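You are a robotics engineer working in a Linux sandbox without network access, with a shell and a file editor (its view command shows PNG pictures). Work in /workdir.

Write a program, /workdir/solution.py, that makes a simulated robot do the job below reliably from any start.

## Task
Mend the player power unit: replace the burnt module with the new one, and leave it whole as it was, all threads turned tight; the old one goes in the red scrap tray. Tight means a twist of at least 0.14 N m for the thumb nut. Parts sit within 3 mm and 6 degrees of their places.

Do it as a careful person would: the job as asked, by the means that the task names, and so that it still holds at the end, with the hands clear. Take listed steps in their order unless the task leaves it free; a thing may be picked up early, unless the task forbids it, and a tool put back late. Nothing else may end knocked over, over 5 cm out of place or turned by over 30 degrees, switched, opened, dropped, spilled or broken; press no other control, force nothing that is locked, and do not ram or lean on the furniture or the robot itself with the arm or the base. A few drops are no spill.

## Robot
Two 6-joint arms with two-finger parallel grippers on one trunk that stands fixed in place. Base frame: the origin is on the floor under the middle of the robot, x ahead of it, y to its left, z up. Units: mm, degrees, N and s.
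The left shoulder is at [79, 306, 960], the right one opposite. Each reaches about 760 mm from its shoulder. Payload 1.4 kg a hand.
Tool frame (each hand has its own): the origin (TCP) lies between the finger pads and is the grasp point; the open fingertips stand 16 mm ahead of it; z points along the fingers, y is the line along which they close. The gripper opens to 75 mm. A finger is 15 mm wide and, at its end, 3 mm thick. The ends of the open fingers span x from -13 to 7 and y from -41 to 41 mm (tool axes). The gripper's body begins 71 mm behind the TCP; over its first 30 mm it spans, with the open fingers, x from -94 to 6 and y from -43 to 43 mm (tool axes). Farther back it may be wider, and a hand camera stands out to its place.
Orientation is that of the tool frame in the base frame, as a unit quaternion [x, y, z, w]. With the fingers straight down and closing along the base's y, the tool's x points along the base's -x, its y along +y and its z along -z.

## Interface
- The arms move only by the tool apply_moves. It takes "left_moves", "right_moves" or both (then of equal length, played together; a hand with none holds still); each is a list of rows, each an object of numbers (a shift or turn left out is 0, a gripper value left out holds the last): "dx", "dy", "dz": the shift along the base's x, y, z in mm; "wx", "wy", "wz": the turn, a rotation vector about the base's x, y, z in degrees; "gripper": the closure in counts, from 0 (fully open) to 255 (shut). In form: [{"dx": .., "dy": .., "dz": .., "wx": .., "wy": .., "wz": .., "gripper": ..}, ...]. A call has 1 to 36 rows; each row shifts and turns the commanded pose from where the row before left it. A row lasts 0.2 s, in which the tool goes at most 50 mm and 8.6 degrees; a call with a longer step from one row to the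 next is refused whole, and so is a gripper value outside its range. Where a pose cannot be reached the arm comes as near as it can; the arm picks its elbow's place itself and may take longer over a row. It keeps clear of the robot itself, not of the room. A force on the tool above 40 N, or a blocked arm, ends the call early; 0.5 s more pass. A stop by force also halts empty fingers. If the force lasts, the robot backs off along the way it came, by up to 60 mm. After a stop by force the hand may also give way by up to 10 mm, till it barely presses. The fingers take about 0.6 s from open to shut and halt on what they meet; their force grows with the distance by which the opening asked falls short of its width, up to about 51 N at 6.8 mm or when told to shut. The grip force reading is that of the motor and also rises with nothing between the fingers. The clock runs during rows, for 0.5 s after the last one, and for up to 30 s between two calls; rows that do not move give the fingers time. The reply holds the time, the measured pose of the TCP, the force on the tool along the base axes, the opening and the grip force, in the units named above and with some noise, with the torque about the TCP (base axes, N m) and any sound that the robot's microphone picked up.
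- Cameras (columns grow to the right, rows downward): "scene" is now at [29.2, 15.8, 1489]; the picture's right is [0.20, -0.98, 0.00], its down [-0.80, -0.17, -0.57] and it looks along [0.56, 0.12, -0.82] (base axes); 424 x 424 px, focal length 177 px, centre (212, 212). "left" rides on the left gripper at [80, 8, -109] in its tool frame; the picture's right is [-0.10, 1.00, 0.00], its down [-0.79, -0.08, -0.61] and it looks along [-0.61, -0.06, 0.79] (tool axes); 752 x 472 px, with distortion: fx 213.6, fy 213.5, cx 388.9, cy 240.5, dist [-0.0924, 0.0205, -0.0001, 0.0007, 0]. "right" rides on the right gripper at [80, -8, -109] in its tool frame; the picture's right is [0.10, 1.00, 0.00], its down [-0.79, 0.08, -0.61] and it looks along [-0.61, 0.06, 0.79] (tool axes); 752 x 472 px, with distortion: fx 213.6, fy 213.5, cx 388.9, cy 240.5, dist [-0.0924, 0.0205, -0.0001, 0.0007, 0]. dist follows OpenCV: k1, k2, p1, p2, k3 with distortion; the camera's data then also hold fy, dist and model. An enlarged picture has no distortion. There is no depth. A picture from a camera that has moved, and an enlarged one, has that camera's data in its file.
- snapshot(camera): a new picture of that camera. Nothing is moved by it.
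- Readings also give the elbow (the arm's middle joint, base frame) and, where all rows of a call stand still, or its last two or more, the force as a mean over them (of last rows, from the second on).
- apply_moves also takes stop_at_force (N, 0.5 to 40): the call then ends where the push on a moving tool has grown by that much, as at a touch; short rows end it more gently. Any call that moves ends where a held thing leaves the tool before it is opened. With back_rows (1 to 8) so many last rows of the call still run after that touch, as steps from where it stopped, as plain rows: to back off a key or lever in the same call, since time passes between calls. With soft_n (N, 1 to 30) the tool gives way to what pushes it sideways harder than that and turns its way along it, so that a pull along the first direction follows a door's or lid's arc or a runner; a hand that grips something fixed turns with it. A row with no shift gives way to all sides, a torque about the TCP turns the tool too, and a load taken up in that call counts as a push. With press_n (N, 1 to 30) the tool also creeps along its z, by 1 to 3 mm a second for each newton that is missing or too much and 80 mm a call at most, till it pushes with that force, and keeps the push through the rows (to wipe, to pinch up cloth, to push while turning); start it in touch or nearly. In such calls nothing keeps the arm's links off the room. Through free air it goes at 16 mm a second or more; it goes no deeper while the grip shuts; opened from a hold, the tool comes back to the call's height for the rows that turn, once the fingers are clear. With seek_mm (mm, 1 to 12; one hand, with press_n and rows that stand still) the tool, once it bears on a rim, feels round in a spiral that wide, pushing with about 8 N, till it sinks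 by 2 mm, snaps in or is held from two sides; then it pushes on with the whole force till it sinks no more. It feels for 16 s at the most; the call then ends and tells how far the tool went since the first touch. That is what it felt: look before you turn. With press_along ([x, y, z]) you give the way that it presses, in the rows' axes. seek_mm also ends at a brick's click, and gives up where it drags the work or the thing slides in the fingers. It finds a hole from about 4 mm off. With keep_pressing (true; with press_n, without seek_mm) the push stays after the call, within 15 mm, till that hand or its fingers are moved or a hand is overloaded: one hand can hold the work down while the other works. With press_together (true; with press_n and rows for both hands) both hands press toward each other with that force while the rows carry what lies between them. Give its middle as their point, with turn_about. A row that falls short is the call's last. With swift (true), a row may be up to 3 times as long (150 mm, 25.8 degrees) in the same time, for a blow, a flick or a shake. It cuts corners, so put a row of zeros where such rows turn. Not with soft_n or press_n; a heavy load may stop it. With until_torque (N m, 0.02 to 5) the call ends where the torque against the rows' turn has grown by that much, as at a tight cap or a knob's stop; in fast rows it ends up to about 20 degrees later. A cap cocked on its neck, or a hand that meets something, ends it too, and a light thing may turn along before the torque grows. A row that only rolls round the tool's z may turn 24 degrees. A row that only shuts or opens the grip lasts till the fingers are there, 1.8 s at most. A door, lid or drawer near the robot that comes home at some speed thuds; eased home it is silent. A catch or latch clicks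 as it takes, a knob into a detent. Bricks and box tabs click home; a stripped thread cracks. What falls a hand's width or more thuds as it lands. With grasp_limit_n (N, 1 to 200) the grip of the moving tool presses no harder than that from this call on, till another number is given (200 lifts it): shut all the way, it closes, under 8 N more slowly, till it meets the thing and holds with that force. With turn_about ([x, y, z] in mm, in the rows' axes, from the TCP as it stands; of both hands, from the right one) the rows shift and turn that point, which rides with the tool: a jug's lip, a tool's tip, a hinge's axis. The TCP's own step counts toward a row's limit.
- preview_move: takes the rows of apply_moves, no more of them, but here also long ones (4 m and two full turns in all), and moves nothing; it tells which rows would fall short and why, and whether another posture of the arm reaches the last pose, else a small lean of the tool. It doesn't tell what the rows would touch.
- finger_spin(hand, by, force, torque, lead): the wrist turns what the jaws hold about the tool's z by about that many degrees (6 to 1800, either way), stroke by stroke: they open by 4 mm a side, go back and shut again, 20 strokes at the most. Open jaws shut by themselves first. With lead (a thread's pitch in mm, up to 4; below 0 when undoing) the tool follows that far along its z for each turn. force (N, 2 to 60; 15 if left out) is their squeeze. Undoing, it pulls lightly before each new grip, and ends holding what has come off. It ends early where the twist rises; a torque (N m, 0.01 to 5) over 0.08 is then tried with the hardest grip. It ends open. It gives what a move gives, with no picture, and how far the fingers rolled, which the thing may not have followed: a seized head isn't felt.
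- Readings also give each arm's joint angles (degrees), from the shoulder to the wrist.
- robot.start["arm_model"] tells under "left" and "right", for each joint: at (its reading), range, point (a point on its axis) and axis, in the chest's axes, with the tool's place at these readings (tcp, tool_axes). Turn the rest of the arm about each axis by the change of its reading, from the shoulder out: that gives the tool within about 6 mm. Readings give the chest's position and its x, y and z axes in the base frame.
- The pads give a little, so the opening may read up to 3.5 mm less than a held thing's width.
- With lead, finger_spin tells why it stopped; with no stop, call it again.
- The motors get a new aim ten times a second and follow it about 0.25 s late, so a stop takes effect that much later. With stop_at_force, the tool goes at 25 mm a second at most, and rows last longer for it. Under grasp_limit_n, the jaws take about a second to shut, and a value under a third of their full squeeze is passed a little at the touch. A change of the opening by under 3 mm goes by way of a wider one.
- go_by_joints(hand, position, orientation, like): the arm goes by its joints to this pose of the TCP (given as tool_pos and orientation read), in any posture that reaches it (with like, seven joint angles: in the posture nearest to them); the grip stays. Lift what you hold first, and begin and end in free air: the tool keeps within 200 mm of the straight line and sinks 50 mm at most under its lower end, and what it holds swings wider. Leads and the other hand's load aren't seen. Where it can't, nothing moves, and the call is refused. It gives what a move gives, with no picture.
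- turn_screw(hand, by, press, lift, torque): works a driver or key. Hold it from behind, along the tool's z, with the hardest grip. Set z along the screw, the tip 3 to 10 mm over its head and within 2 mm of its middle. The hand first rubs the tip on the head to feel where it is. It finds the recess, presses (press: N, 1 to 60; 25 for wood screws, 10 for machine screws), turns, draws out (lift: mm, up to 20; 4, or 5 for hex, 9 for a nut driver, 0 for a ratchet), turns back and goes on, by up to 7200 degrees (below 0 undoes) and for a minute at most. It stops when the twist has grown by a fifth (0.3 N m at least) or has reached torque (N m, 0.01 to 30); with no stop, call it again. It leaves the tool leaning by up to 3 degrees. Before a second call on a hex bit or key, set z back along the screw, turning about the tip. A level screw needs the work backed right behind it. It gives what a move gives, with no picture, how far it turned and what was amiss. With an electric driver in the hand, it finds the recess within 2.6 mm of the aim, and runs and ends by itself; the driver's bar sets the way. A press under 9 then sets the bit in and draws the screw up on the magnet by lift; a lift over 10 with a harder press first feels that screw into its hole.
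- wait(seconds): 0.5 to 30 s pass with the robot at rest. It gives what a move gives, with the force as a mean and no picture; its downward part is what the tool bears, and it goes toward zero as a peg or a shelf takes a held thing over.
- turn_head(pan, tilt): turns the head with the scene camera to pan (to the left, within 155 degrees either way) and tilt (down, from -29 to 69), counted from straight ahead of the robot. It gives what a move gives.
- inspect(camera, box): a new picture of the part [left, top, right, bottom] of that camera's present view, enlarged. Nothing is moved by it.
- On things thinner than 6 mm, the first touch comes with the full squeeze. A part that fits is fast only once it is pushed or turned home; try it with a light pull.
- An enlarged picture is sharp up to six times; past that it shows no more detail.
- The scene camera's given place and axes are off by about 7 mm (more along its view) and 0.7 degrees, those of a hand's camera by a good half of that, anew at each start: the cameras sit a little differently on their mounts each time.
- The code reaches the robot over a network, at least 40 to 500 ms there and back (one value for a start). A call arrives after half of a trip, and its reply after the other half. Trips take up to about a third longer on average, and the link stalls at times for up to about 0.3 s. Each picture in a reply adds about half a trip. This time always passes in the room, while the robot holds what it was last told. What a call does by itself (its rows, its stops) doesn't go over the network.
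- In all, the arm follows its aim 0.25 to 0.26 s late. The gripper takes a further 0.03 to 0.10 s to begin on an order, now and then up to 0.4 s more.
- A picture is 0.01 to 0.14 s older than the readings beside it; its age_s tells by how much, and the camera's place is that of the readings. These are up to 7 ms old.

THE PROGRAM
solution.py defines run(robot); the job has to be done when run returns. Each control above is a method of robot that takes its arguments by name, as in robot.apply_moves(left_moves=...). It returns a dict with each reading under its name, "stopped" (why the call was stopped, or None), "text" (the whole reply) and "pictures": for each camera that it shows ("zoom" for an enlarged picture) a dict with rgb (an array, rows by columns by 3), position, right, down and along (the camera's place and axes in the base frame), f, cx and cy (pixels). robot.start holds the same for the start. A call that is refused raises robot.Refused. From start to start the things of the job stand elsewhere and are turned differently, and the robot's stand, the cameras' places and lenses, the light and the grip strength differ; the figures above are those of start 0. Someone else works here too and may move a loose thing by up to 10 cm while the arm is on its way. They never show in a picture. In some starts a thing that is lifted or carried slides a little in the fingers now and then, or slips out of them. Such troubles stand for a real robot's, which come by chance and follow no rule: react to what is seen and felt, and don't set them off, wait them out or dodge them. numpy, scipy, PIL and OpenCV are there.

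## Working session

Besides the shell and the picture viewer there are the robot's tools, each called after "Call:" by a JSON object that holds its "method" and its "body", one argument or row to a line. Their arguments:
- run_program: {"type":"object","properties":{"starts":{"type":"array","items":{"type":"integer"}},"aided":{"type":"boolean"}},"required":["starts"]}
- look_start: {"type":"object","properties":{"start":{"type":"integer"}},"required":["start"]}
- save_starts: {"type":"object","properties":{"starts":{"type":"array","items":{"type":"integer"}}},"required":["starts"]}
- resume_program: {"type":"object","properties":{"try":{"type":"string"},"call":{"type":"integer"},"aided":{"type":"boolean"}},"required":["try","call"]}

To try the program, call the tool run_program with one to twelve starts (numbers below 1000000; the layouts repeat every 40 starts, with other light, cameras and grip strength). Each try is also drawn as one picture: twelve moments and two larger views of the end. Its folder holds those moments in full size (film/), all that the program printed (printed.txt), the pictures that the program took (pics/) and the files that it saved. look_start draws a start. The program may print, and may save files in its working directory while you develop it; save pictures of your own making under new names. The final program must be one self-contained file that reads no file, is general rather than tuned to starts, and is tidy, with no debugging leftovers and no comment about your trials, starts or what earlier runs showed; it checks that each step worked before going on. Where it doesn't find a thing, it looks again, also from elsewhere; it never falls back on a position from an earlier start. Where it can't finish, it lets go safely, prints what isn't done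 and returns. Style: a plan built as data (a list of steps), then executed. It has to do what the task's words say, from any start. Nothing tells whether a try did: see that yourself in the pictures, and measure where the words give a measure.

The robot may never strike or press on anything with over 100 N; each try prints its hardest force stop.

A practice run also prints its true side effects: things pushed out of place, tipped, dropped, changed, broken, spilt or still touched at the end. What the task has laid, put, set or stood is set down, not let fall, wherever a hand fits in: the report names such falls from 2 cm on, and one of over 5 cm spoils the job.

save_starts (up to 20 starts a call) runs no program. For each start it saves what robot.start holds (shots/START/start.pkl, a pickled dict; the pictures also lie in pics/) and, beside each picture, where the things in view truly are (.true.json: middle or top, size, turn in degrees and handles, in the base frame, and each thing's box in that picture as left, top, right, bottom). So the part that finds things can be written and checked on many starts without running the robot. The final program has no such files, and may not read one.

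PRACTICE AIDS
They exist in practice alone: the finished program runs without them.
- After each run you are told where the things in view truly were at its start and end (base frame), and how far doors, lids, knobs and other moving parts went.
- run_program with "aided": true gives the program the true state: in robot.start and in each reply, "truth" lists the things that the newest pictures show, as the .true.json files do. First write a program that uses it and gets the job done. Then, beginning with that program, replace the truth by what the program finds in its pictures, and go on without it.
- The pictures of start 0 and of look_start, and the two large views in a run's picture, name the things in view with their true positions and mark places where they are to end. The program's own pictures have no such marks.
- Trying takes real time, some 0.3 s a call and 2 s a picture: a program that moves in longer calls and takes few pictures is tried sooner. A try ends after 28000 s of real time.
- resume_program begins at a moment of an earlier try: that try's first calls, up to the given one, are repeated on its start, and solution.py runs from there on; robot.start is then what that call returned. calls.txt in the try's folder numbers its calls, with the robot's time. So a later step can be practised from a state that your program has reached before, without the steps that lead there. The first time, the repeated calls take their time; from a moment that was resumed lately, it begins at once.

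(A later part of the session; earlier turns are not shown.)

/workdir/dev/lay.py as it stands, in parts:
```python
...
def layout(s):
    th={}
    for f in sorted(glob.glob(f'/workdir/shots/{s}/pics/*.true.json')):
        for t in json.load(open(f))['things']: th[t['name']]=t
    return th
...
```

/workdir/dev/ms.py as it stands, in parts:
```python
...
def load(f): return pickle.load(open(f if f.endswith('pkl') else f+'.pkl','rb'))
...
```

```bash
cd /workdir; cat dev/kin.py dev/dl.py dev/ms.py dev/ef.py; cat mont.py dev/lay.py
```

```text
import numpy as np
from scipy.spatial.transform import Rotation as Rot
def rot(v): return Rot.from_rotvec(np.radians(v)).as_matrix()
def rvec(R): return np.degrees(Rot.from_matrix(R).as_rotvec())
def pose(R=None,p=(0,0,0)):
    T=np.eye(4)
    if R is not None: T[:3,:3]=R
    T[:3,3]=p
    return T
DOWN=np.diag([-1.,1,-1])
def down(yaw): return rot([0,0,yaw])@DOWN
class Kin:
    J=[0,1,3,4,5,6]
    def __init__(s,start,hand):
        m=start['arm_model'][hand]; J=s.J
        c=np.array(start['chest position']); 
        s.at=np.array(m['at'])[J]; s.rng=np.array(m['range'])[J]
        s.pt=np.array(m['point'])[J]+c; s.ax=np.array(m['axis'])[J]; s.ax/=np.linalg.norm(s.ax,axis=1)[:,None]
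        u,_,vt=np.linalg.svd(np.array(m['tool_axes']).T)
        s.T0=pose(u@vt,np.array(m['tcp'])+c)
    def chain(s,q):
        T=np.eye(4); P=[];A=[]
        for a,p,d in zip(s.ax,s.pt,np.radians(q-s.at)):
            P.append(T[:3,:3]@p+T[:3,3]); A.append(T[:3,:3]@a)
            K=np.array([[0,-a[2],a[1]],[a[2],0,-a[0]],[-a[1],a[0],0]])
            R=np.eye(3)+np.sin(d)*K+(1-np.cos(d))*K@K
            T=T@pose(R,p-R@p)
        return T@s.T0,np.array(P),np.array(A)
    def fk(s,q): return s.chain(q)[0]
    def ik(s,T,q0=None):
        q=np.array(s.at if q0 is None else q0,float)
        for _ in range(60):
            F,P,A=s.chain(q)
            e=np.r_[T[:3,3]-F[:3,3],np.radians(rvec(T[:3,:3]@F[:3,:3].T))*200]
            if np.abs(e).max()<.05: break
            Jm=np.vstack([np.cross(A,F[:3,3]-P).T,A.T*200])
            d=np.degrees(np.linalg.solve(Jm.T@Jm+100*np.eye(6),Jm.T@e))
            d*=min(1,25/np.abs(d).max())
            q=np.clip(q+d,s.rng[:,0],s.rng[:,1])
        return q,np.linalg.norm(e)
"""dev helpers for exploring"""
import numpy as np, pickle, cv2
from kin import *
class Dev:
    def __init__(s,robot):
        s.r=robot; s.last=robot.start; s.n=0; s.truth={}
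        s.upd(robot.start)
    def upd(s,r):
        if 'left_tool_pos' in r: s.last=r
        if r.get('truth'): s.tr=r['truth']
        return r
    def T(s,h,r=None):
        r=r or s.last
        return pose(Rot.from_quat(r[h+'_orientation']).as_matrix(),r[h+'_tool_pos'])
    def brief(s,h,tag=''):
        r=s.last; T=s.T(h)
        print(tag,'t',r['t'],h,r[h+'_tool_pos'],'rv',np.round(rvec(T[:3,:3]@DOWN),1),'F',r[h+'_contact_force'],'M',r[h+'_ft_torque'],'op',r[h+'_opening'],r[h+'_gripper_force'],'stop',r['stopped'],
          [l for l in r['text'].split('\n') if not l.startswith(('t:','left_','right_','chest','head pan','left joints','right joints'))])
    def rel(s,h,d=(0,0,0),w=(0,0,0),n=None,g=None,step=30,hold=0,**k):
        d=np.array(d,float);w=np.array(w,float)
        n=n or max(1,int(np.ceil(max(np.linalg.norm(d)/step,np.linalg.norm(w)/8))))
        row=dict(zip(('dx','dy','dz','wx','wy','wz'),map(float,np.r_[d,w]/n)))
        if g is not None: row['gripper']=g
        return s.upd(s.r.apply_moves(**{h+'_moves':[row]*n+[{'dx':0}]*hold},**k))
    def go(s,h,p,R=None,**k):
        T=s.T(h)
        return s.rel(h,np.array(p)-T[:3,3],rvec(R@T[:3,:3].T) if R is not None else (0,0,0),**k)
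    def grip(s,h,g,**k):
        return s.upd(s.r.apply_moves(**{h+'_moves':[{'gripper':g}]},**k))
    def keep(s,r,name):
        s.upd(r); p=list(r['pictures'].values())[0]
        pickle.dump(dict(pic=p,read={k:v for k,v in s.last.items() if k not in('pictures','truth')},truth=r.get('truth')),open(name+'.pkl','wb'))
        cv2.imwrite(name+'.png',p['rgb'][...,::-1]); return p
    def snap(s,cam,name): return s.keep(s.r.snapshot(camera=cam),name)
    def zoom(s,cam,box,name): return s.keep(s.r.inspect(camera=cam,box=[int(b) for b in box]),name)
    def campose(s,h):
        sg=1 if h=='left' else -1
        R=np.array([[-.1*sg,1,0],[-.79,-.08*sg,-.61],[-.61,-.06*sg,.79]]).T
        u,_,vt=np.linalg.svd(R)
        return s.T(h)@pose(u@vt,(80,8*sg,-109))
    def zoom_at(s,h,p,half,name):
        C=s.campose(h); c=C[:3,:3].T@(np.array(p)-C[:3,3]); x=c[:2]/c[2]; r2=x@x
        uv=x*(1-.0924*r2+.0205*r2*r2)*213.6+[388.9,240.5]; a=max(40,half*213.6/c[2])
        return s.zoom(h,[max(0,uv[0]-a*1.59),max(0,uv[1]-a),min(752,uv[0]+a*1.59),min(472,uv[1]+a)],name)
    def thing(s,name): return [t for t in s.tr if t['name']==name]
import numpy as np,pickle,cv2
from kin import *
def load(f): return pickle.load(open(f if f.endswith('pkl') else f+'.pkl','rb'))
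def Kof(p): return np.array([[p['f'],0,p['cx']],[0,p.get('fy',p['f']),p['cy']],[0,0,1]]),np.array(p.get('dist',np.zeros(5)),float)
def campose(p):
    u,_,vt=np.linalg.svd(np.array([p['right'],p['down'],p['along']]).T); return pose(u@vt,p['position'])
def pnp(p,X,uv):
    K,D=Kof(p); ok,r,t=cv2.solvePnP(np.array(X,float),np.array(uv,float),K,D,flags=cv2.SOLVEPNP_SQPNP)
    r,t=cv2.solvePnPRefineLM(np.array(X,float),np.array(uv,float),K,D,r,t)
    T=pose(cv2.Rodrigues(r)[0],t.ravel()); print('res',np.round(proj(p,T,X)-uv,1).tolist()); return T
def proj(p,T,X):
    K,D=Kof(p); return cv2.projectPoints(np.array(X,float).reshape(-1,3),cv2.Rodrigues(T[:3,:3])[0],T[:3,3].copy(),K,D)[0].reshape(-1,2)
def rect(p,T,z,x0,x1,y0,y1,s,grid=10):
    xs=np.arange(x0,x1,1/s); ys=np.arange(y1,y0,-1/s); X,Y=np.meshgrid(xs,ys)
    uv=proj(p,T,np.c_[X.ravel(),Y.ravel(),np.full(X.size,z)]).reshape(*X.shape,2).astype(np.float32)
    im=cv2.remap(p['rgb'][...,::-1].copy(),uv[...,0],uv[...,1],cv2.INTER_CUBIC)
    if grid:
        for x in range(int(np.ceil(x0/grid))*grid,int(x1),grid):
            u=int(round((x-x0)*s)); im[::3,u]=(0,255,0); cv2.putText(im,str(x),(u+1,12),0,.4,(0,255,255))
        for y in range(int(np.ceil(y0/grid))*grid+grid,int(y1),grid):
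            v=int(round((y1-y)*s)); im[v,::3]=(0,255,0); cv2.putText(im,str(y),(1,v-2),0,.4,(0,255,255))
    return im
def back(p,T,uv,z):
    K,D=Kof(p); n=cv2.undistortPoints(np.array(uv,float).reshape(-1,1,2),K,D).reshape(-1,2)
    Ti=np.linalg.inv(T); d=np.c_[n,np.ones(len(n))]@Ti[:3,:3].T; o=Ti[:3,3]
    return o+d*((z-o[2])/d[:,2])[:,None]
def flip(uv): return np.array([751,471])-np.array(uv,float)
from ms import *
from scipy import ndimage as ndi
def inv(T): return pose(T[:3,:3].T,-T[:3,:3].T@T[:3,3])
def app(T,X): return np.asarray(X,float)@T[:3,:3].T+T[:3,3]
class View:
    def __init__(s,p):
        s.p=p; s.rgb=p['rgb']; s.f=p['f']; s.c=np.array([p['cx'],p['cy']])-.5; s.k=np.array(p.get('dist',[0,0]))[:2]
        s.pose=campose(p); s.img=np.log(cv2.GaussianBlur(s.rgb.astype(np.float32),(0,0),.8)+20)
    def project(s,X):
        x=X[...,:2]/np.maximum(X[...,2:],1); r2=np.minimum((x*x).sum(-1,keepdims=True),6)
        return x*(1+s.k[0]*r2+s.k[1]*r2*r2)*s.f+s.c
def poly(pts,step=2,closed=True,sign=0,trim=.4):
    """rows x y z tx ty tz sign; sign=+1: brighter to the left of the direction seen from above"""
    pts=np.array(pts,float); out=[]
    for a,b in zip(pts,np.roll(pts,-1,0) if closed else pts[1:]):
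        L=np.linalg.norm(b-a); n=max(1,int((L-2*trim)/step)); t=(b-a)/L
        for u in trim+(np.arange(n)+.5)/n*(L-2*trim): out.append([*(a+u*t),*t,*(np.array(sign,float)*(np.ones(3)/3 if np.isscalar(sign) else 1))])
    return np.array(out)
def rectp(x0,x1,y0,y1,z,**k): return poly([(x0,y0,z),(x1,y0,z),(x1,y1,z),(x0,y1,z)],**k)
def cover_model():
    m=[rectp(-88,88,-49,49,52,sign=1,step=2)]
    for sg in(1,-1):
        for x in range(-60,61,8): m.append(rectp(x-1.5,x+1.5,sg*30-11,sg*30+11,52,sign=-1,step=7))
        m.append(poly([(sg*-56,sg*-9.2,52),(sg*-34,sg*-9.2,52),(sg*-45,sg*9.5,52)],sign=-1,step=1.5))
    return np.vstack(m)
def fit(v,M,T,ranges=(4,2,1,.6),prior=None,sig=None):
    T=T.copy(); c0=M[:,:3].mean(0)
    for rg in ranges:
        X=app(T,M[:,:3]); uv=v.project(X); t=v.project(X+M[:,3:6]@T[:3,:3].T*.1)-uv
        t/=np.linalg.norm(t,axis=1)[:,None]+1e-9; n=np.c_[t[:,1],-t[:,0]]
        ppm=v.f/np.median(X[:,2]); R=int(np.ceil(max(rg*ppm,2)))+2; o=np.arange(-R,R+1.)
        g=(uv[:,None]+n[:,None]*o[None,:,None]).astype(np.float32)
        h,w=v.img.shape[:2]; ok=((g[...,0]>=0)&(g[...,0]<w-1)&(g[...,1]>=0)&(g[...,1]<h-1)).all(1)
        pr=np.stack([ndi.map_coordinates(v.img[...,c],[g[...,1],g[...,0]],order=1) for c in range(3)],-1)
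        pr=np.exp(pr); d=(pr[:,2:]-pr[:,:-2])/ ((pr[:,2:]+pr[:,:-2])/4+pr.mean(1,keepdims=True)/2)
        G=np.where(~M[:,6:9].any(1)[:,None],np.sqrt((d*d).mean(-1)),(d*M[:,None,6:9]).sum(-1))
        a,b,c=G[:,:-2],G[:,1:-1],G[:,2:]; pk=(b>a)&(b>=c)&(b>.04)&ok[:,None]
        off=o[2:-2]+np.where(pk,.5*(a-c)/np.minimum(a-2*b+c,-1e-6),0); st=np.where(pk,b/(b+.15),0)
        for it in range(8):
            s=max(rg*ppm*(.7 if it<3 else .4),.5)
            X=app(T,M[:,:3]); cen=app(T,c0); u=v.project(X); cur=((u-uv)*n).sum(1)
            W=st/(1+((off-cur[:,None])/s)**2)**2; j=W.argmax(1); i=np.arange(len(j)); w_=W[i,j]; r=off[i,j]-cur
            Jp=np.stack([((v.project(X+e*.01)-u)*n).sum(1)/.01 for e in np.eye(3)],1)
            J=np.c_[Jp,np.radians(np.cross(X-cen,Jp))]
            H=(J.T*w_)@J; dx=np.linalg.solve(H+np.eye(6)*.1,(J.T*w_)@r)
            Rr=rot(dx[3:]); T=pose(Rr,cen+dx[:3]-Rr@cen)@T
    good=(w_>0)&(np.abs(r)<max(1,.35*ppm))
    return T,dict(score=good.sum()/max(1,ok.sum()),n=int(ok.sum()),rms=np.sqrt((r[good]**2).mean()) if good.any() else 9,mean=r[good].mean() if good.any() else 0,good=good,uv=u,H=H)
def draw(v,info,f,sc=2):
    im=cv2.resize(v.rgb[...,::-1].copy(),None,fx=sc,fy=sc,interpolation=cv2.INTER_CUBIC)
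    for u,g in zip(info['uv'],info['good']): cv2.circle(im,tuple(int(x) for x in (u+.5)*sc),1,(0,255,0) if g else (0,0,255),-1)
    cv2.imwrite(f,im[::-1,::-1])
def search(v,M,T,rng=16,step=4):
    best=None
    for dx in np.arange(-rng,rng+1,step):
        for dy in np.arange(-rng,rng+1,step):
            Tn,i=fit(v,M[::3],T@pose(None,(dx,dy,0)),ranges=(4,2))
            if best is None or i['score']>best[1]['score']: best=Tn,i
    return fit(v,M,best[0],ranges=(2,1,.6))

ORANGE=np.array([.7,0,-.7]); GREEN=np.array([-.5,1,-.5])*.7
def circ(x,y,z,r,sign,n=16):
    a=np.arange(n)*2*np.pi/n; w=np.array(sign,float)*(np.ones(3)/3 if np.isscalar(sign) else 1)
    return np.c_[x+r*np.cos(a),y+r*np.sin(a),np.full(n,z),-np.sin(a),np.cos(a),0*a,np.tile(w,(n,1))]
def case_model0():
    m=[rectp(-68,68,-37,37,9,sign=ORANGE,step=2),rectp(-37.5,-30,-27.2,-19,9,sign=-ORANGE,step=1.5)]
    m+=[poly([(88,46,11.5),(-88,46,11.5)],closed=False,sign=1,step=3),poly([(-88,-46,11.5),(88,-46,11.5)],closed=False,sign=1,step=3)]
    return np.vstack(m)
import sys
from PIL import Image, ImageDraw
# usage: mont.py out cols rot scale files...
out,cols,rot,sc=sys.argv[1],int(sys.argv[2]),int(sys.argv[3]),float(sys.argv[4])
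fs=sys.argv[5:]
ims=[]
for f in fs:
    im=Image.open(f).convert('RGB')
    if rot and im.size[0]!=im.size[1]: im=im.rotate(rot)
    im=im.resize((int(im.size[0]*sc),int(im.size[1]*sc)),Image.LANCZOS)
    ImageDraw.Draw(im).text((3,3),'/'.join(f.split('/')[-3:])[-40:],fill=(255,255,0))
    ims.append(im)
w=max(i.size[0] for i in ims);h=max(i.size[1] for i in ims)
rows=(len(ims)+cols-1)//cols
M=Image.new('RGB',(w*cols,h*rows))
for k,im in enumerate(ims): M.paste(im,(w*(k%cols),h*(k//cols)))
M.save(out)
import json,glob,numpy as np
def layout(s):
    th={}
    for f in sorted(glob.glob(f'/workdir/shots/{s}/pics/*.true.json')):
        for t in json.load(open(f))['things']: th[t['name']]=t
    return th
if __name__=='__main__':
  L=np.array([60,300]);R=np.array([60,-300])
  for s in range(40):
    th=layout(s); c=th['power unit case']; y=np.radians(c['yaw']); ex=np.array([np.cos(y),np.sin(y)]); ey=np.array([-ex[1],ex[0]]); c0=np.array(c['centre'][:2])
    pts={'nL':c0-78*ex,'nR':c0+78*ex,'sock':c0-20*ex-6*ey,'new':np.array(th['new module']['centre'][:2]),'tray':np.array(th['scrap tray']['centre'][:2])}
    print(s,c['yaw'],' '.join(f"{k} {np.linalg.norm(p-L):.0f}/{np.linalg.norm(p-R):.0f}" for k,p in pts.items()), 'modz',th['new module']['centre'][2],th['new module']['tilt'], 'head',round(np.degrees(np.arctan2(*(c0-L)[::-1]))))
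```

```bash
cd /workdir; ls runs/014_start27 runs/014_start27/film; cat runs/014_start27/printed.txt | head -50; cat runs/014_start27/calls.txt | tail -30; python3 dev/lay.py
```

```text
runs/014_start27:
burnta.pkl
burnta.png
burnta1.pkl
burnta1.png
burntb.pkl
burntb.png
burntc.pkl
burntc.png
burntd.pkl
burntd.png
burnte.pkl
burnte.png
burntf.pkl
burntf.png
burntg.pkl
burntg.png
calls.txt
clampa.pkl
clampa.png
clampa1.pkl
clampa1.png
clampb.pkl
clampb.png
clampc.pkl
clampc.png
clampd.pkl
clampd.png
clampe.pkl
clampe.png
clampf.pkl
clampf.png
clampg.pkl
clampg.png
film
film.png
ha.pkl
ha.png
hb.pkl
hb.png
pics
printed.txt
sinka.pkl
sinka.png
sinka1.pkl
sinka1.png
sinkb.pkl
sinkb.png
sinkc.pkl
sinkc.png
sinkd.pkl
sinkd.png
sinke.pkl
sinke.png
sinkf.pkl
sinkf.png
sinkg.pkl
sinkg.png
solution.py

runs/014_start27/film:
00_229s.png
01_242s.png
02_257s.png
03_257s.png
04_272s.png
05_286s.png
06_302s.png
07_318s.png
08_335s.png
09_335s.png
10_354s.png
11_365s.png
clampa score 0.7 innov [ 2.02  0.36 -0.13 -0.45  1.38  0.37]
clampb score 0.56 innov [-4.64 -4.34 -1.06  1.7  -4.43  0.22]
 tcp in unit [-20.22  -5.54  54.78] [0.42 0.29 0.03] |  t 269.5 left [438.4, 314.6, 807.4] rv [ -3.3   0.8 -67. ] F [0.7, 0.5, -0.1] M [-0.02, 0.0, 0.03] op 22.4 0.1 stop None []
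 tcp in unit [-20.1   -7.93  55.19] [ 0.04  0.44 -0.14] |  t 270.4 left [436.2, 313.6, 807.9] rv [ -3.5   1.2 -67.1] F [0.9, -0.6, 1.0] M [-0.02, -0.02, -0.03] op 9.9 44.9 stop None []
 tcp in unit [-20.3   -8.17  55.04] [-0.18  0.56 -0.15] |  t 271.6 left [435.9, 313.7, 807.8] rv [ -3.6   1.5 -67.1] F [1.0, 0.0, -3.2] M [0.02, 0.02, -0.06] op 9.9 44.6 stop None []
 tcp in unit [-20.41  -8.97  55.4 ] [-0.34  0.59 -0.15] |  t 272.8 left [435.1, 313.5, 808.2] rv [ -3.8   1.6 -67.1] F [0.1, 0.4, -3.7] M [0.05, -0.03, 0.02] op 9.9 45.1 stop None []
 tcp in unit [-22.08 -11.94  56.57] [-1.24  0.68  0.01] |  t 273.9 left [431.7, 313.9, 809.6] rv [ -4.5   2.2 -66.9] F [-0.5, -0.4, -3.7] M [0.06, 0.02, 0.01] op 9.9 44.6 stop None []
 tcp in unit [-22.1  -13.88  60.04] [-1.62  0.83 -0.09] |  t 275.1 left [429.8, 313.2, 813.2] rv [ -4.7   2.5 -67. ] F [-0.4, -0.8, -4.0] M [0.07, 0.06, 0.01] op 9.9 44.6 stop None []
 tcp in unit [-22.36 -13.21  65.01] [-1.78  0.87 -0.1 ] |  t 276.2 left [430.2, 313.7, 818.3] rv [ -4.9   2.7 -67. ] F [0.2, -0.4, -4.9] M [0.09, 0.02, -0.04] op 9.9 44.0 stop None []
 tcp in unit [-22.09 -13.08  69.73] [-1.78  0.86 -0.1 ] |  t 277.4 left [430.3, 313.5, 823.1] rv [ -4.9   2.7 -67. ] F [-0.6, 0.7, -3.7] M [0.11, 0.08, 0.01] op 9.9 43.8 stop None []
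    power unit case [444.0, 293.0, 795.0] [176.0, 92.0, 61.0] -69.0 3 [761.0, 828.0] {}
    heat sink clamp [432.0, 310.0, 804.0] [63.0, 11.0, 18.0] -69.0 3 [794.0, 813.0] {}
down tcp in unit [  10.64 -130.63   61.26] [3.46 2.24 0.38] |  t 287.8 left [333.8, 240.1, 813.8] rv [  1.    1.8 -66.7] F [0.4, -0.4, 0.8] M [-0.17, 0.02, 0.0] op 9.9 44.8 stop stopped in row 4 (left hand): the force on the tool changed by as much as was asked; the commanded pose now lies on the row's line, as far along as the tool got ['stops so far: 3, the hardest at 50 N', "stopped in row 4 (left hand): the force on the tool changed by as much as was asked; the commanded pose now lies on the row's line, as far along as the tool got"]
    heat sink clamp [337.0, 237.0, 797.0] [63.0, 11.0, 18.0] -69.0 5 [785.0, 808.0] {}
clampf score 0.04 innov [11.19 -4.3  -0.66  1.44  0.91  4.56]
sinka score 0.04 innov [  2.31 -10.48   5.33  -1.3    0.19  -0.07]
sinkb score 0.06 innov [ 8.56 -9.01 -9.29 -1.06 -0.57  3.29]
 tcp in unit [-20.41  -5.79  42.52] [-0.64  0.14 -0.01] |  t 305.7 left [419.1, 334.7, 797.8] rv [ -3.9   1.7 -73. ] F [0.3, -0.5, -0.4] M [0.0, -0.04, 0.01] op 36.9 0.0 stop None ['stops so far: 3, the hardest at 50 N']
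 tcp in unit [-20.14  -6.21  41.81] [-0.64  0.14 -0.1 ] |  t 306.7 left [418.8, 334.3, 797.1] rv [ -3.9   1.7 -73.1] F [0.2, 0.8, 0.4] M [0.0, 0.02, -0.01] op 19.1 0.1 stop None ['stops so far: 3, the hardest at 50 N']
 tcp in unit [-20.26  -6.47  45.47] [-0.58  0.04 -0.01] |  t 307.9 left [418.5, 334.3, 800.6] rv [ -3.9   1.6 -73. ] F [0.0, 0.3, -0.4] M [-0.01, -0.01, -0.02] op 19.1 0.1 stop None ['stops so far: 3, the hardest at 50 N']
 tcp in unit [-20.59  -6.67  50.78] [-0.58  0.04 -0.01] |  t 309.0 left [418.2, 334.5, 805.7] rv [ -3.9   1.6 -73. ] F [0.2, -0.2, 0.0] M [0.0, -0.01, 0.0] op 19.1 0.1 stop None ['stops so far: 3, the hardest at 50 N']
 tcp in unit [-20.82  -7.68  56.17] [-0.74  0.09 -0.01] |  t 310.1 left [417.2, 334.3, 810.9] rv [ -4.1   1.7 -73. ] F [0.1, -0.3, -0.5] M [0.02, 0.03, 0.02] op 19.1 0.0 stop None ['stops so far: 3, the hardest at 50 N']
 tcp in unit [-20.56  -7.41  61.47] [-0.64  0.14 -0.01] |  t 311.3 left [417.6, 334.2, 816.0] rv [ -3.9   1.7 -73. ] F [-0.2, 0.8, -0.4] M [0.0, -0.01, 0.01] op 19.1 0.1 stop None ['stops so far: 3, the hardest at 50 N']
 tcp in unit [-20.65  -7.31  67.3 ] [-0.58  0.04 -0.01] |  t 312.5 left [417.7, 334.3, 821.6] rv [ -3.9   1.6 -73. ] F [0.2, 0.0, -0.1] M [-0.04, 0.02, 0.0] op 19.1 0.1 stop None ['stops so far: 3, the hardest at 50 N']
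 tcp in unit [-20.93  -6.94  72.03] [-0.64  0.14 -0.01] |  t 313.6 left [418.0, 334.7, 826.2] rv [ -3.9   1.7 -73. ] F [-1.0, -0.2, -0.8] M [0.02, 0.0, 0.01] op 19.1 0.1 stop None ['stops so far: 3, the hardest at 50 N']
    power unit case [350.0, 222.0, 787.0] [176.0, 92.0, 61.0] -69.0 5 [749.0, 824.0] {}
    heat sink [338.0, 238.0, 789.0] [37.0, 25.0, 13.0] -69.0 5 [781.0, 797.0] {}
down tcp in unit [  85.58 -122.13   42.25] [2.24 3.72 0.09] |  t 323.6 left [356.7, 203.2, 798.0] rv [  1.5   4.9 -73. ] F [0.3, -0.8, 3.8] M [0.02, -0.03, 0.0] op 18.9 0.1 stop stopped in row 5 (left hand): the force on the tool changed by as much as was asked; the commanded pose now lies on the row's line, as far along as the tool got ['stops so far: 4, the hardest at 50 N', "stopped in row 5 (left hand): the force on the tool changed by as much as was asked; the commanded pose now lies on the row's line, as far along as the tool got"]
    heat sink [338.0, 238.0, 789.0] [37.0, 25.0, 13.0] -69.0 5 [781.0, 797.0] {}
    heat sink clamp [338.0, 238.0, 797.0] [63.0, 11.0, 18.0] -69.0 5 [785.0, 808.0] {}
sinkf score 0.08 innov [ 18.04  24.59 -15.53 -13.     7.4   -6.08]
burnta score 0.05 innov [ 1.28 -3.66  4.79 -2.2  -0.45  1.75]
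burntb score 0.03 innov [ -2.04 -12.68   4.6   -2.03  -1.06   1.5 ]
 tcp in unit [-20.29  -5.43  32.95] [-0.06  0.01 -0.19] |  t 338.3 left [388.7, 337.0, 807.7] rv [ 12.8   3.3 -69. ] F [-0.9, -0.5, -0.5] M [-0.03, -0.01, 0.01] op 31.9 0.0 stop None ['stops so far: 4, the hardest at 50 N']
 tcp in unit [-19.97  -5.27  33.22] [-0.05  0.18 -0.18] |  t 339.5 left [389.1, 336.8, 808.1] rv [ 12.9   3.4 -69. ] F [-1.1, 0.1, 0.8] M [-0.01, -0.03, -0.03] op 14.0 0.0 stop None ['stops so far: 4, the hardest at 50 N']
 tcp in unit [-21.04  -6.17  34.85] [-0.5   0.24 -0.29] |  t 340.6 left [387.9, 337.4, 809.4] rv [ 12.6   3.8 -69.1] F [-0.1, 0.0, 0.0] M [0.01, -0.01, 0.03] op 14.0 0.1 stop None ['stops so far: 4, the hardest at 50 N']
 tcp in unit [-21.64  -6.55  39.68] [-0.64  0.42 -0.21] |  t 341.8 left [387.3, 337.8, 813.6] rv [ 12.6   4.  -69.1] F [0.4, -0.7, 0.2] M [-0.03, -0.02, -0.01] op 14.0 0.1 stop None ['stops so far: 4, the hardest at 50 N']
 tcp in unit [-21.16  -6.26  45.89] [-0.57  0.33 -0.28] |  t 342.9 left [387.6, 337.5, 818.9] rv [ 12.6   3.9 -69.1] F [0.6, 0.4, -0.5] M [0.0, 0.02, 0.0] op 14.0 0.1 stop None ['stops so far: 4, the hardest at 50 N']
 tcp in unit [-21.37  -6.24  52.55] [-0.56  0.33 -0.28] |  t 344.1 left [387.4, 337.7, 824.6] rv [ 12.6   3.9 -69.1] F [0.5, 0.0, 0.0] M [0.01, -0.03, -0.01] op 14.0 0.1 stop None ['stops so far: 4, the hardest at 50 N']
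 tcp in unit [-21.37  -6.27  58.24] [-0.56  0.33 -0.28] |  t 345.3 left [387.3, 337.7, 829.5] rv [ 12.6   3.9 -69.1] F [-1.1, 0.7, -1.1] M [-0.02, -0.01, 0.0] op 14.0 0.1 stop None ['stops so far: 4, the hardest at 50 N']
 tcp in unit [-21.05  -6.39  63.79] [-0.57  0.34 -0.28] |  t 346.4 left [387.3, 337.4, 834.3] rv [ 12.6   3.9 -69.1] F [-0.4, 0.3, -1.1] M [-0.01, 0.0, 0.01] op 14.0 0.0 stop None ['stops so far: 4, the hardest at 50 N']
    power unit case [350.0, 222.0, 787.0] [176.0, 92.0, 61.0] -69.0 5 [749.0, 824.0] {}
down tcp in unit [  72.26 -160.51   12.63] [-0.04  0.08  0.23] |  t 354.4 left [292.7, 218.0, 779.7] rv [ 12.9  -2.9 -68.6] F [-0.1, 0.0, 0.2] M [0.0, 0.03, 0.01] op 14.0 0.0 stop None ['stops so far: 4, the hardest at 50 N']
    burnt module [337.0, 239.0, 778.0] [32.0, 20.0, 14.0] -69.0 5 [770.0, 787.0] {}
burntf score 0.08 innov [ 22.55   0.6  -13.53  -0.26  16.61  -3.29]
ha score 0.06 innov [-10.98 -20.71   2.45   8.86  -0.1    1.86]
255 336.6 s inspect
256 337.6 s apply_moves
257 338.3 s apply_moves
258 339.5 s apply_moves
259 340.6 s apply_moves
260 341.8 s apply_moves
261 342.9 s apply_moves
262 344.1 s apply_moves
263 345.3 s apply_moves
264 346.4 s apply_moves
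265 346.5 s inspect
266 347.5 s apply_moves
267 349.2 s apply_moves
268 350.0 s apply_moves
269 351.1 s apply_moves
270 351.9 s apply_moves
271 352.6 s apply_moves
272 354.4 s apply_moves
273 355.4 s apply_moves
274 356.3 s apply_moves
275 356.4 s inspect
276 359.0 s apply_moves
277 359.0 s inspect
278 360.0 s apply_moves
279 361.8 s apply_moves
280 361.8 s inspect
281 362.1 s inspect
282 365.0 s apply_moves
283 365.0 s inspect
284 365.3 s inspect
0 -125.0 nL 513/800 nR 438/645 sock 476/742 new 631/474 tray 516/563 modz 757.0 0 head -6
1 -71.0 nL 330/594 nR 440/511 sock 363/555 new 590/458 tray 484/384 modz 757.0 0 head -26
2 -77.0 nL 431/515 nR 554/451 sock 471/481 new 620/448 tray 620/338 modz 757.0 0 head -39
3 -81.0 nL 429/595 nR 526/511 sock 457/555 new 587/634 tray 605/464 modz 757.0 0 head -30
4 -123.0 nL 478/663 nR 454/511 sock 457/605 new 694/529 tray 591/442 modz 757.0 0 head -24
5 -99.0 nL 358/619 nR 403/482 sock 362/564 new 585/484 tray 461/397 modz 757.0 0 head -26
6 -107.0 nL 462/665 nR 479/528 sock 456/610 new 668/504 tray 570/418 modz 757.0 0 head -23
7 -108.0 nL 477/631 nR 505/498 sock 476/577 new 569/684 tray 605/464 modz 757.0 0 head -29
8 -102.0 nL 440/676 nR 463/542 sock 436/622 new 570/641 tray 534/442 modz 757.0 0 head -21
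9 -120.0 nL 515/613 nR 521/470 sock 506/557 new 768/516 tray 648/387 modz 757.0 0 head -32
10 -73.0 nL 356/578 nR 468/497 sock 390/539 new 563/516 tray 514/406 modz 757.0 0 head -30
11 -88.0 nL 453/540 nR 552/452 sock 482/498 new 635/419 tray 578/353 modz 757.0 0 head -38
12 -131.0 nL 486/650 nR 447/495 sock 460/592 new 568/422 tray 648/387 modz 757.0 0 head -26
13 -116.0 nL 518/726 nR 497/580 sock 499/669 new 651/545 tray 571/485 modz 757.0 0 head -18
14 -69.0 nL 313/596 nR 425/514 sock 346/557 new 414/424 tray 468/359 modz 757.0 0 head -26
15 -112.0 nL 468/844 nR 397/691 sock 431/786 new 562/502 tray 428/560 modz 763.0 24 head 5
16 -113.0 nL 526/634 nR 546/500 sock 522/580 new 681/581 tray 652/485 modz 757.0 0 head -30
17 -113.0 nL 436/602 nR 458/458 sock 432/546 new 540/443 tray 608/400 modz 757.0 0 head -31
18 -52.0 nL 356/654 nR 481/620 sock 396/631 new 484/546 tray 525/489 modz 757.0 0 head -15
19 -108.0 nL 518/829 nR 478/685 sock 492/773 new 492/567 tray 571/485 modz 757.0 0 head -3
20 -71.0 nL 421/623 nR 529/560 sock 454/590 new 643/386 tray 588/444 modz 757.0 0 head -25
21 -58.0 nL 388/682 nR 498/636 sock 421/655 new 555/614 tray 510/478 modz 757.0 0 head -14
22 -44.0 nL 407/546 nR 558/560 sock 461/540 new 596/500 tray 608/400 modz 757.0 0 head -30
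23 -39.0 nL 360/638 nR 503/642 sock 410/629 new 635/509 tray 534/442 modz 757.0 0 head -16
24 -90.0 nL 405/660 nR 460/543 sock 414/610 new 479/494 tray 570/418 modz 757.0 0 head -21
25 -83.0 nL 388/544 nR 494/450 sock 420/501 new 726/485 tray 607/370 modz 760.0 90 head -36
26 -58.0 nL 400/594 nR 532/563 sock 444/572 new 623/556 tray 562/431 modz 757.0 0 head -26
27 -70.0 nL 370/760 nR 425/668 sock 379/719 new 434/598 tray 475/429 modz 757.0 0 head -1
28 -68.0 nL 341/709 nR 417/622 sock 358/669 new 521/554 tray 517/398 modz 757.0 0 head -8
29 -78.0 nL 374/615 nR 467/523 sock 399/573 new 652/497 tray 518/438 modz 760.0 90 head -25
30 -98.0 nL 487/601 nR 551/492 sock 501/554 new 553/371 tray 648/387 modz 757.0 0 head -32
31 -61.0 nL 330/498 nR 474/448 sock 380/469 new 571/470 tray 551/307 modz 757.0 0 head -39
32 -98.0 nL 378/626 nR 425/494 sock 383/572 new 588/463 tray 480/396 modz 762.0 26 head -26
33 -75.0 nL 482/620 nR 587/563 sock 514/589 new 705/591 tray 641/448 modz 766.0 0 head -28
34 -88.0 nL 475/661 nR 542/563 sock 489/617 new 660/666 tray 609/530 modz 757.0 0 head -24
35 -73.0 nL 344/697 nR 415/601 sock 359/654 new 529/370 tray 422/477 modz 757.0 0 head -10
36 -80.0 nL 447/744 nR 501/647 sock 456/701 new 626/712 tray 610/575 modz 757.0 0 head -10
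37 -107.0 nL 448/731 nR 437/588 sock 432/675 new 661/499 tray 607/564 modz 757.0 0 head -13
38 -89.0 nL 386/631 nR 452/516 sock 399/582 new 587/452 tray 500/399 modz 757.0 0 head -24
39 -117.0 nL 386/655 nR 372/501 sock 367/597 new 478/513 tray 500/399 modz 757.0 0 head -22
```

View /workdir/start0/pics/000_scene.png

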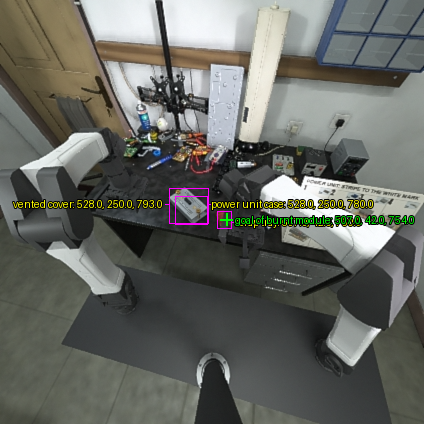

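```bash
cd /workdir; ls runs/013_start27; python3 mont.py v.png 2 180 1 runs/013_start27/g0.png runs/013_start27/h0.png runs/013_start27/h1.png runs/013_start27/h2.png runs/014_start27/clampa1.png runs/014_start27/clampc.png
```

```text
a.pkl
a.png
a1.pkl
a1.png
b.pkl
b.png
c.pkl
c.png
calls.txt
d.pkl
d.png
e.pkl
e.png
f.pkl
f.png
film
film.png
g0.pkl
g0.png
g1.pkl
g1.png
g2.pkl
g2.png
g3.pkl
g3.png
h0.pkl
h0.png
h1.pkl
h1.png
h2.pkl
h2.png
h3.pkl
h3.png
pics
printed.txt
solution.py
```

View /workdir/v.png

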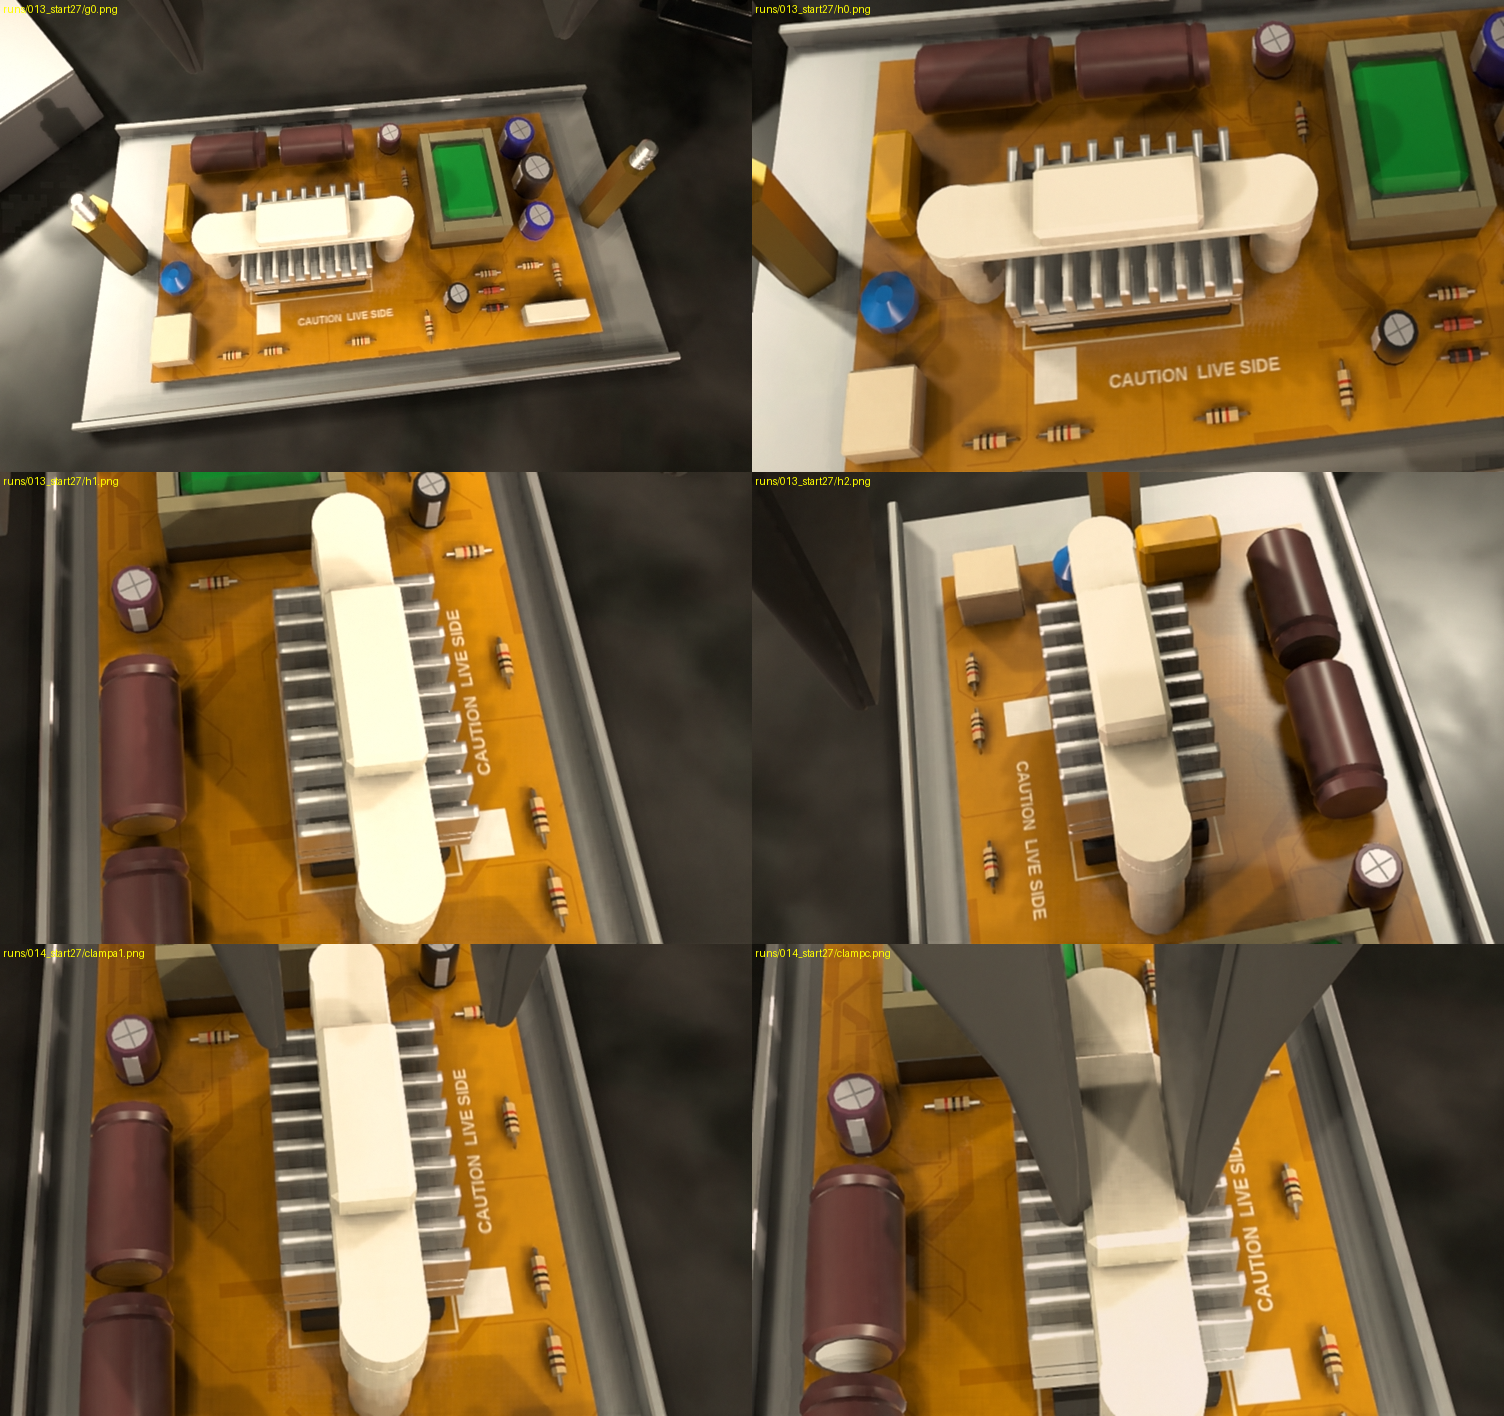

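```bash
cd /workdir; python3 -c "
import pickle,numpy as np
np.set_printoptions(suppress=True,precision=4,linewidth=150)
for s in (27,3):
  st=pickle.load(open(f'shots/{s}/start.pkl','rb'))
  print([k for k in st])
  for h in ('left','right'):
    m=st['arm_model'][h]
    for k,v in m.items(): print(h,k,np.array(v).tolist())
  print(st['chest position'],st['chest axes'])
  print({k:v for k,v in st['pictures']['left'].items() if k!='rgb'})
  print({k:v for k,v in st['pictures']['scene'].items() if k!='rgb'})
"

```

```text
['stopped', 'text', 't', 'left_tool_pos', 'left_orientation', 'left_contact_force', 'left_ft_torque', 'left_opening', 'left_gripper_force', 'left_joint angles', 'left_elbow', 'right_tool_pos', 'right_orientation', 'right_contact_force', 'right_ft_torque', 'right_opening', 'right_gripper_force', 'right_joint angles', 'right_elbow', 'chest position', 'chest axes', 'head pan, tilt', 'pictures', 'arm_model']
left at [-21.95, 10.82, 0.0, 93.93, 75.33, 90.29, -21.89]
left range [[-148.0, 173.0], [-88.0, 118.0], [0.0, 0.0], [2.0, 175.0], [-88.0, 88.0], [2.0, 178.0], [-118.0, 118.0]]
left point [[60.0, 300.0, -40.9], [78.6, 307.5, 0.0], [78.6, 307.5, 0.0], [124.5, 326.0, 259.3], [358.4, 420.3, 254.9], [395.0, 435.0, 180.9], [358.2, 420.4, 145.6]]
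left axis [[0.0, 0.0, -1.0], [-0.3738, 0.9275, 0.0], [0.0, 0.0, 0.0], [-0.3738, 0.9275, 0.0], [-0.3738, 0.9275, 0.0], [0.9275, 0.3738, -0.0014], [0.0032, -0.0042, 1.0]]
left slides [False, False, False, False, False, False, False]
left tcp [313.8, 420.9, 14.8]
left tool_axes [[-1.0, -0.0012, 0.0032], [-0.0011, 1.0, 0.0042], [-0.0032, 0.0042, -1.0]]
right at [51.73, 32.76, 0.0, 63.62, 83.84, 89.95, 51.54]
right range [[-148.0, 173.0], [-88.0, 118.0], [0.0, 0.0], [2.0, 175.0], [-88.0, 88.0], [2.0, 178.0], [-118.0, 118.0]]
right point [[60.0, -300.0, -40.9], [72.4, -284.3, 0.0], [72.4, -284.3, 0.0], [160.8, -172.1, 222.0], [315.8, 24.2, 254.4], [340.1, 55.0, 180.3], [315.5, 23.9, 145.1]]
right axis [[0.0, 0.0, 1.0], [-0.7851, 0.6194, 0.0], [0.0, 0.0, 0.0], [-0.7851, 0.6194, 0.0], [-0.7851, 0.6194, 0.0], [-0.6194, -0.7851, 0.0037], [-0.0029, -0.0024, -1.0]]
right slides [False, False, False, False, False, False, False]
right tcp [271.1, 23.5, 14.3]
right tool_axes [[-1.0, -0.0033, 0.0029], [-0.0033, 1.0, -0.0024], [-0.0029, -0.0024, -1.0]]
[0.1, -0.1, 960.1] [[1.0, -0.0002, 0.0], [0.0002, 1.0, 0.0], [0.0, 0.0, 1.0]]
{'position': array([ 233.5,  428.1, 1084.6]), 'right': array([0.0972, 0.9952, 0.0035]), 'down': array([ 0.7891, -0.0791,  0.6092]), 'along': array([ 0.6065, -0.0564, -0.7931]), 'f': 213.6, 'cx': 388.9, 'cy': 240.5, 'fy': 213.5, 'dist': array([-0.0924,  0.0205, -0.0001,  0.0007,  0.    ]), 'model': 'radial', 'age_s': 0.02}
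{'position': array([  20.7,   26.5, 1483.6]), 'right': array([ 0.3698, -0.9291,  0.    ]), 'down': array([-0.7976, -0.3174, -0.5129]), 'along': array([ 0.4766,  0.1897, -0.8584]), 'f': 160.3, 'cx': 212.0, 'cy': 212.0, 'age_s': 0.021}
['stopped', 'text', 't', 'left_tool_pos', 'left_orientation', 'left_contact_force', 'left_ft_torque', 'left_opening', 'left_gripper_force', 'left_joint angles', 'left_elbow', 'right_tool_pos', 'right_orientation', 'right_contact_force', 'right_ft_torque', 'right_opening', 'right_gripper_force', 'right_joint angles', 'right_elbow', 'chest position', 'chest axes', 'head pan, tilt', 'pictures', 'arm_model']
left at [25.09, 5.62, 0.0, 92.8, 81.47, 90.14, 24.99]
left range [[-148.0, 173.0], [-88.0, 118.0], [0.0, 0.0], [2.0, 175.0], [-88.0, 88.0], [2.0, 178.0], [-118.0, 118.0]]
left point [[60.0, 300.0, -40.9], [78.1, 291.5, 0.0], [78.1, 291.5, 0.0], [101.5, 280.5, 262.7], [329.0, 174.0, 286.2], [364.9, 157.2, 212.3], [329.2, 174.0, 176.9]]
left axis [[0.0, 0.0, -1.0], [0.4241, 0.9056, 0.0], [0.0, 0.0, 0.0], [0.4241, 0.9056, 0.0], [0.4241, 0.9056, 0.0], [0.9056, -0.4241, 0.002], [-0.0029, -0.0014, 1.0]]
left slides [False, False, False, False, False, False, False]
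left tcp [285.6, 174.3, 45.8]
left tool_axes [[-1.0, 0.0018, -0.0029], [0.0018, 1.0, 0.0014], [0.0029, 0.0014, -1.0]]
right at [40.1, 9.06, 0.0, 86.59, 84.12, 90.15, 39.97]
right range [[-148.0, 173.0], [-88.0, 118.0], [0.0, 0.0], [2.0, 175.0], [-88.0, 88.0], [2.0, 178.0], [-118.0, 118.0]]
right point [[60.0, -300.0, -40.9], [75.3, -287.1, 0.0], [75.3, -287.1, 0.0], [107.1, -260.3, 260.7], [298.1, -99.5, 296.3], [328.6, -73.8, 222.4], [298.5, -99.3, 187.0]]
right axis [[0.0, 0.0, 1.0], [-0.6442, 0.7649, 0.0], [0.0, 0.0, 0.0], [-0.6442, 0.7649, 0.0], [-0.6442, 0.7649, 0.0], [-0.7649, -0.6441, -0.0039], [0.0046, 0.0006, -1.0]]
right slides [False, False, False, False, False, False, False]
right tcp [255.1, -99.3, 55.8]
right tool_axes [[-1.0, -0.0024, -0.0046], [-0.0024, 1.0, 0.0005], [0.0046, 0.0006, -1.0]]
[-0.1, -0.1, 960.1] [[1.0, -0.0002, 0.0], [0.0002, 1.0, 0.0], [0.0, 0.0, 1.0]]
{'position': array([ 205.7,  182.2, 1114.9]), 'right': array([0.0996, 0.995 , 0.0014]), 'down': array([ 0.7849, -0.0794,  0.6145]), 'along': array([ 0.6116, -0.0601, -0.7889]), 'f': 213.6, 'cx': 388.9, 'cy': 240.5, 'fy': 213.5, 'dist': array([-0.0924,  0.0205, -0.0001,  0.0007,  0.    ]), 'model': 'radial', 'age_s': 0.024}
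{'position': array([  29.6,   -7. , 1487.9]), 'right': array([-0.0919, -0.9958,  0.    ]), 'down': array([-0.8231,  0.076 , -0.5628]), 'along': array([ 0.5604, -0.0517, -0.8266]), 'f': 183.8, 'cx': 212.0, 'cy': 212.0, 'age_s': 0.032}
```

```bash
cd /workdir; python3 -c "
import sys; sys.path.insert(0,'dev')
from lay import *
th=layout(27)
for k,v in th.items(): print(k,v)
import matplotlib
" ; cat tab.py
```

```text
power unit case {'name': 'power unit case', 'centre': [451.0, 294.0, 780.0], 'size': [176.0, 92.0, 61.0], 'yaw': -70.0, 'tilt': 0, 'foot_top_z': [750.0, 811.0], 'box': [178, 200, 210, 210]}
vented cover {'name': 'vented cover', 'centre': [451.0, 294.0, 793.0], 'size': [176.0, 98.0, 54.0], 'yaw': -70.0, 'tilt': 0, 'foot_top_z': [766.0, 820.0], 'box': [176, 190, 211, 210]}
new module {'name': 'new module', 'centre': [464.0, 141.0, 757.0], 'size': [32.0, 20.0, 14.0], 'yaw': 73.0, 'tilt': 0, 'foot_top_z': [750.0, 764.0]}
thumb nut {'name': 'thumb nut', 'centre': [477.0, 221.0, 809.0], 'size': [22.0, 21.0, 14.0], 'yaw': -70.0, 'tilt': 0, 'foot_top_z': [802.0, 816.0]}
red scrap tray {'name': 'red scrap tray', 'top': [397.0, -35.0, 754.0], 'size': [88.0, 78.0], 'yaw': 7.0}
scrap tray {'name': 'scrap tray', 'centre': [397.0, -35.0, 760.0], 'size': [100.0, 90.0, 20.0], 'yaw': 7.0, 'tilt': 0, 'foot_top_z': [750.0, 770.0], 'box': [241, 224, 261, 243]}
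parts pad {'name': 'parts pad', 'centre': [515.0, -55.0, 754.0], 'size': [56.0, 44.0, 9.0], 'yaw': -90.0, 'tilt': 0, 'foot_top_z': [750.0, 759.0]}
power unit leaflet {'name': 'power unit leaflet', 'centre': [420.0, -326.0, 883.0], 'size': [420.0, 193.0, 265.0], 'yaw': -92.0, 'tilt': 0, 'foot_top_z': [750.0, 1015.0], 'box': [263, 199, 424, 272]}
import json,glob,pickle
for s in range(40):
    th={}
    for f in sorted(glob.glob(f'shots/{s}/pics/*.true.json')):
        for t in json.load(open(f))['things']:
            key=(t['name'],tuple(t.get('centre',t.get('top'))))
            th[key]=t
    st=pickle.load(open(f'shots/{s}/start.pkl','rb'))
    print('---',s,st['left_tool_pos'],st['right_tool_pos'],st['head pan, tilt'],st['chest position'])
    print('   '+'; '.join(f"{k[0]} {[int(x) for x in k[1]]} y{t['yaw']:.0f}" + (f" s{[int(x) for x in t['size']]}" if s<3 or k[0] not in ('thumb nut','scrap tray') else '') for k,t in th.items() if k[0] not in ('red scrap tray',)))Traceback (most recent call last):
  File "<string>", line 6, in <module>
    import matplotlib
ModuleNotFoundError: No module named 'matplotlib'
```

```bash
cd /workdir; python3 mont.py v.png 8 0 0.56 $(for s in $(seq 0 23); do echo shots/$s/pics/000_scene.png; done); ls shots/0/pics runs/012_start27/*.png runs/009_start27/*.png | tr '\n' ' '
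```

```text
runs/009_start27/a.png runs/009_start27/b.png runs/009_start27/c.png runs/009_start27/d.png runs/009_start27/e0.png runs/009_start27/e1.png runs/009_start27/e2.png runs/009_start27/film.png runs/012_start27/a.png runs/012_start27/b.png runs/012_start27/c.png runs/012_start27/e-1_11.png runs/012_start27/e-1_3.png runs/012_start27/e-1_7.png runs/012_start27/e1_11.png runs/012_start27/e1_3.png runs/012_start27/e1_7.png runs/012_start27/f-1.png runs/012_start27/f1.png runs/012_start27/film.png runs/012_start27/g-1.png runs/012_start27/g1.png runs/012_start27/h-1.png runs/012_start27/h1.png runs/012_start27/i.png  shots/0/pics: 000_left.json 000_left.png 000_left.true.json 000_right.json 000_right.png 000_right.true.json 000_scene.json 000_scene.png 000_scene.true.json 
```

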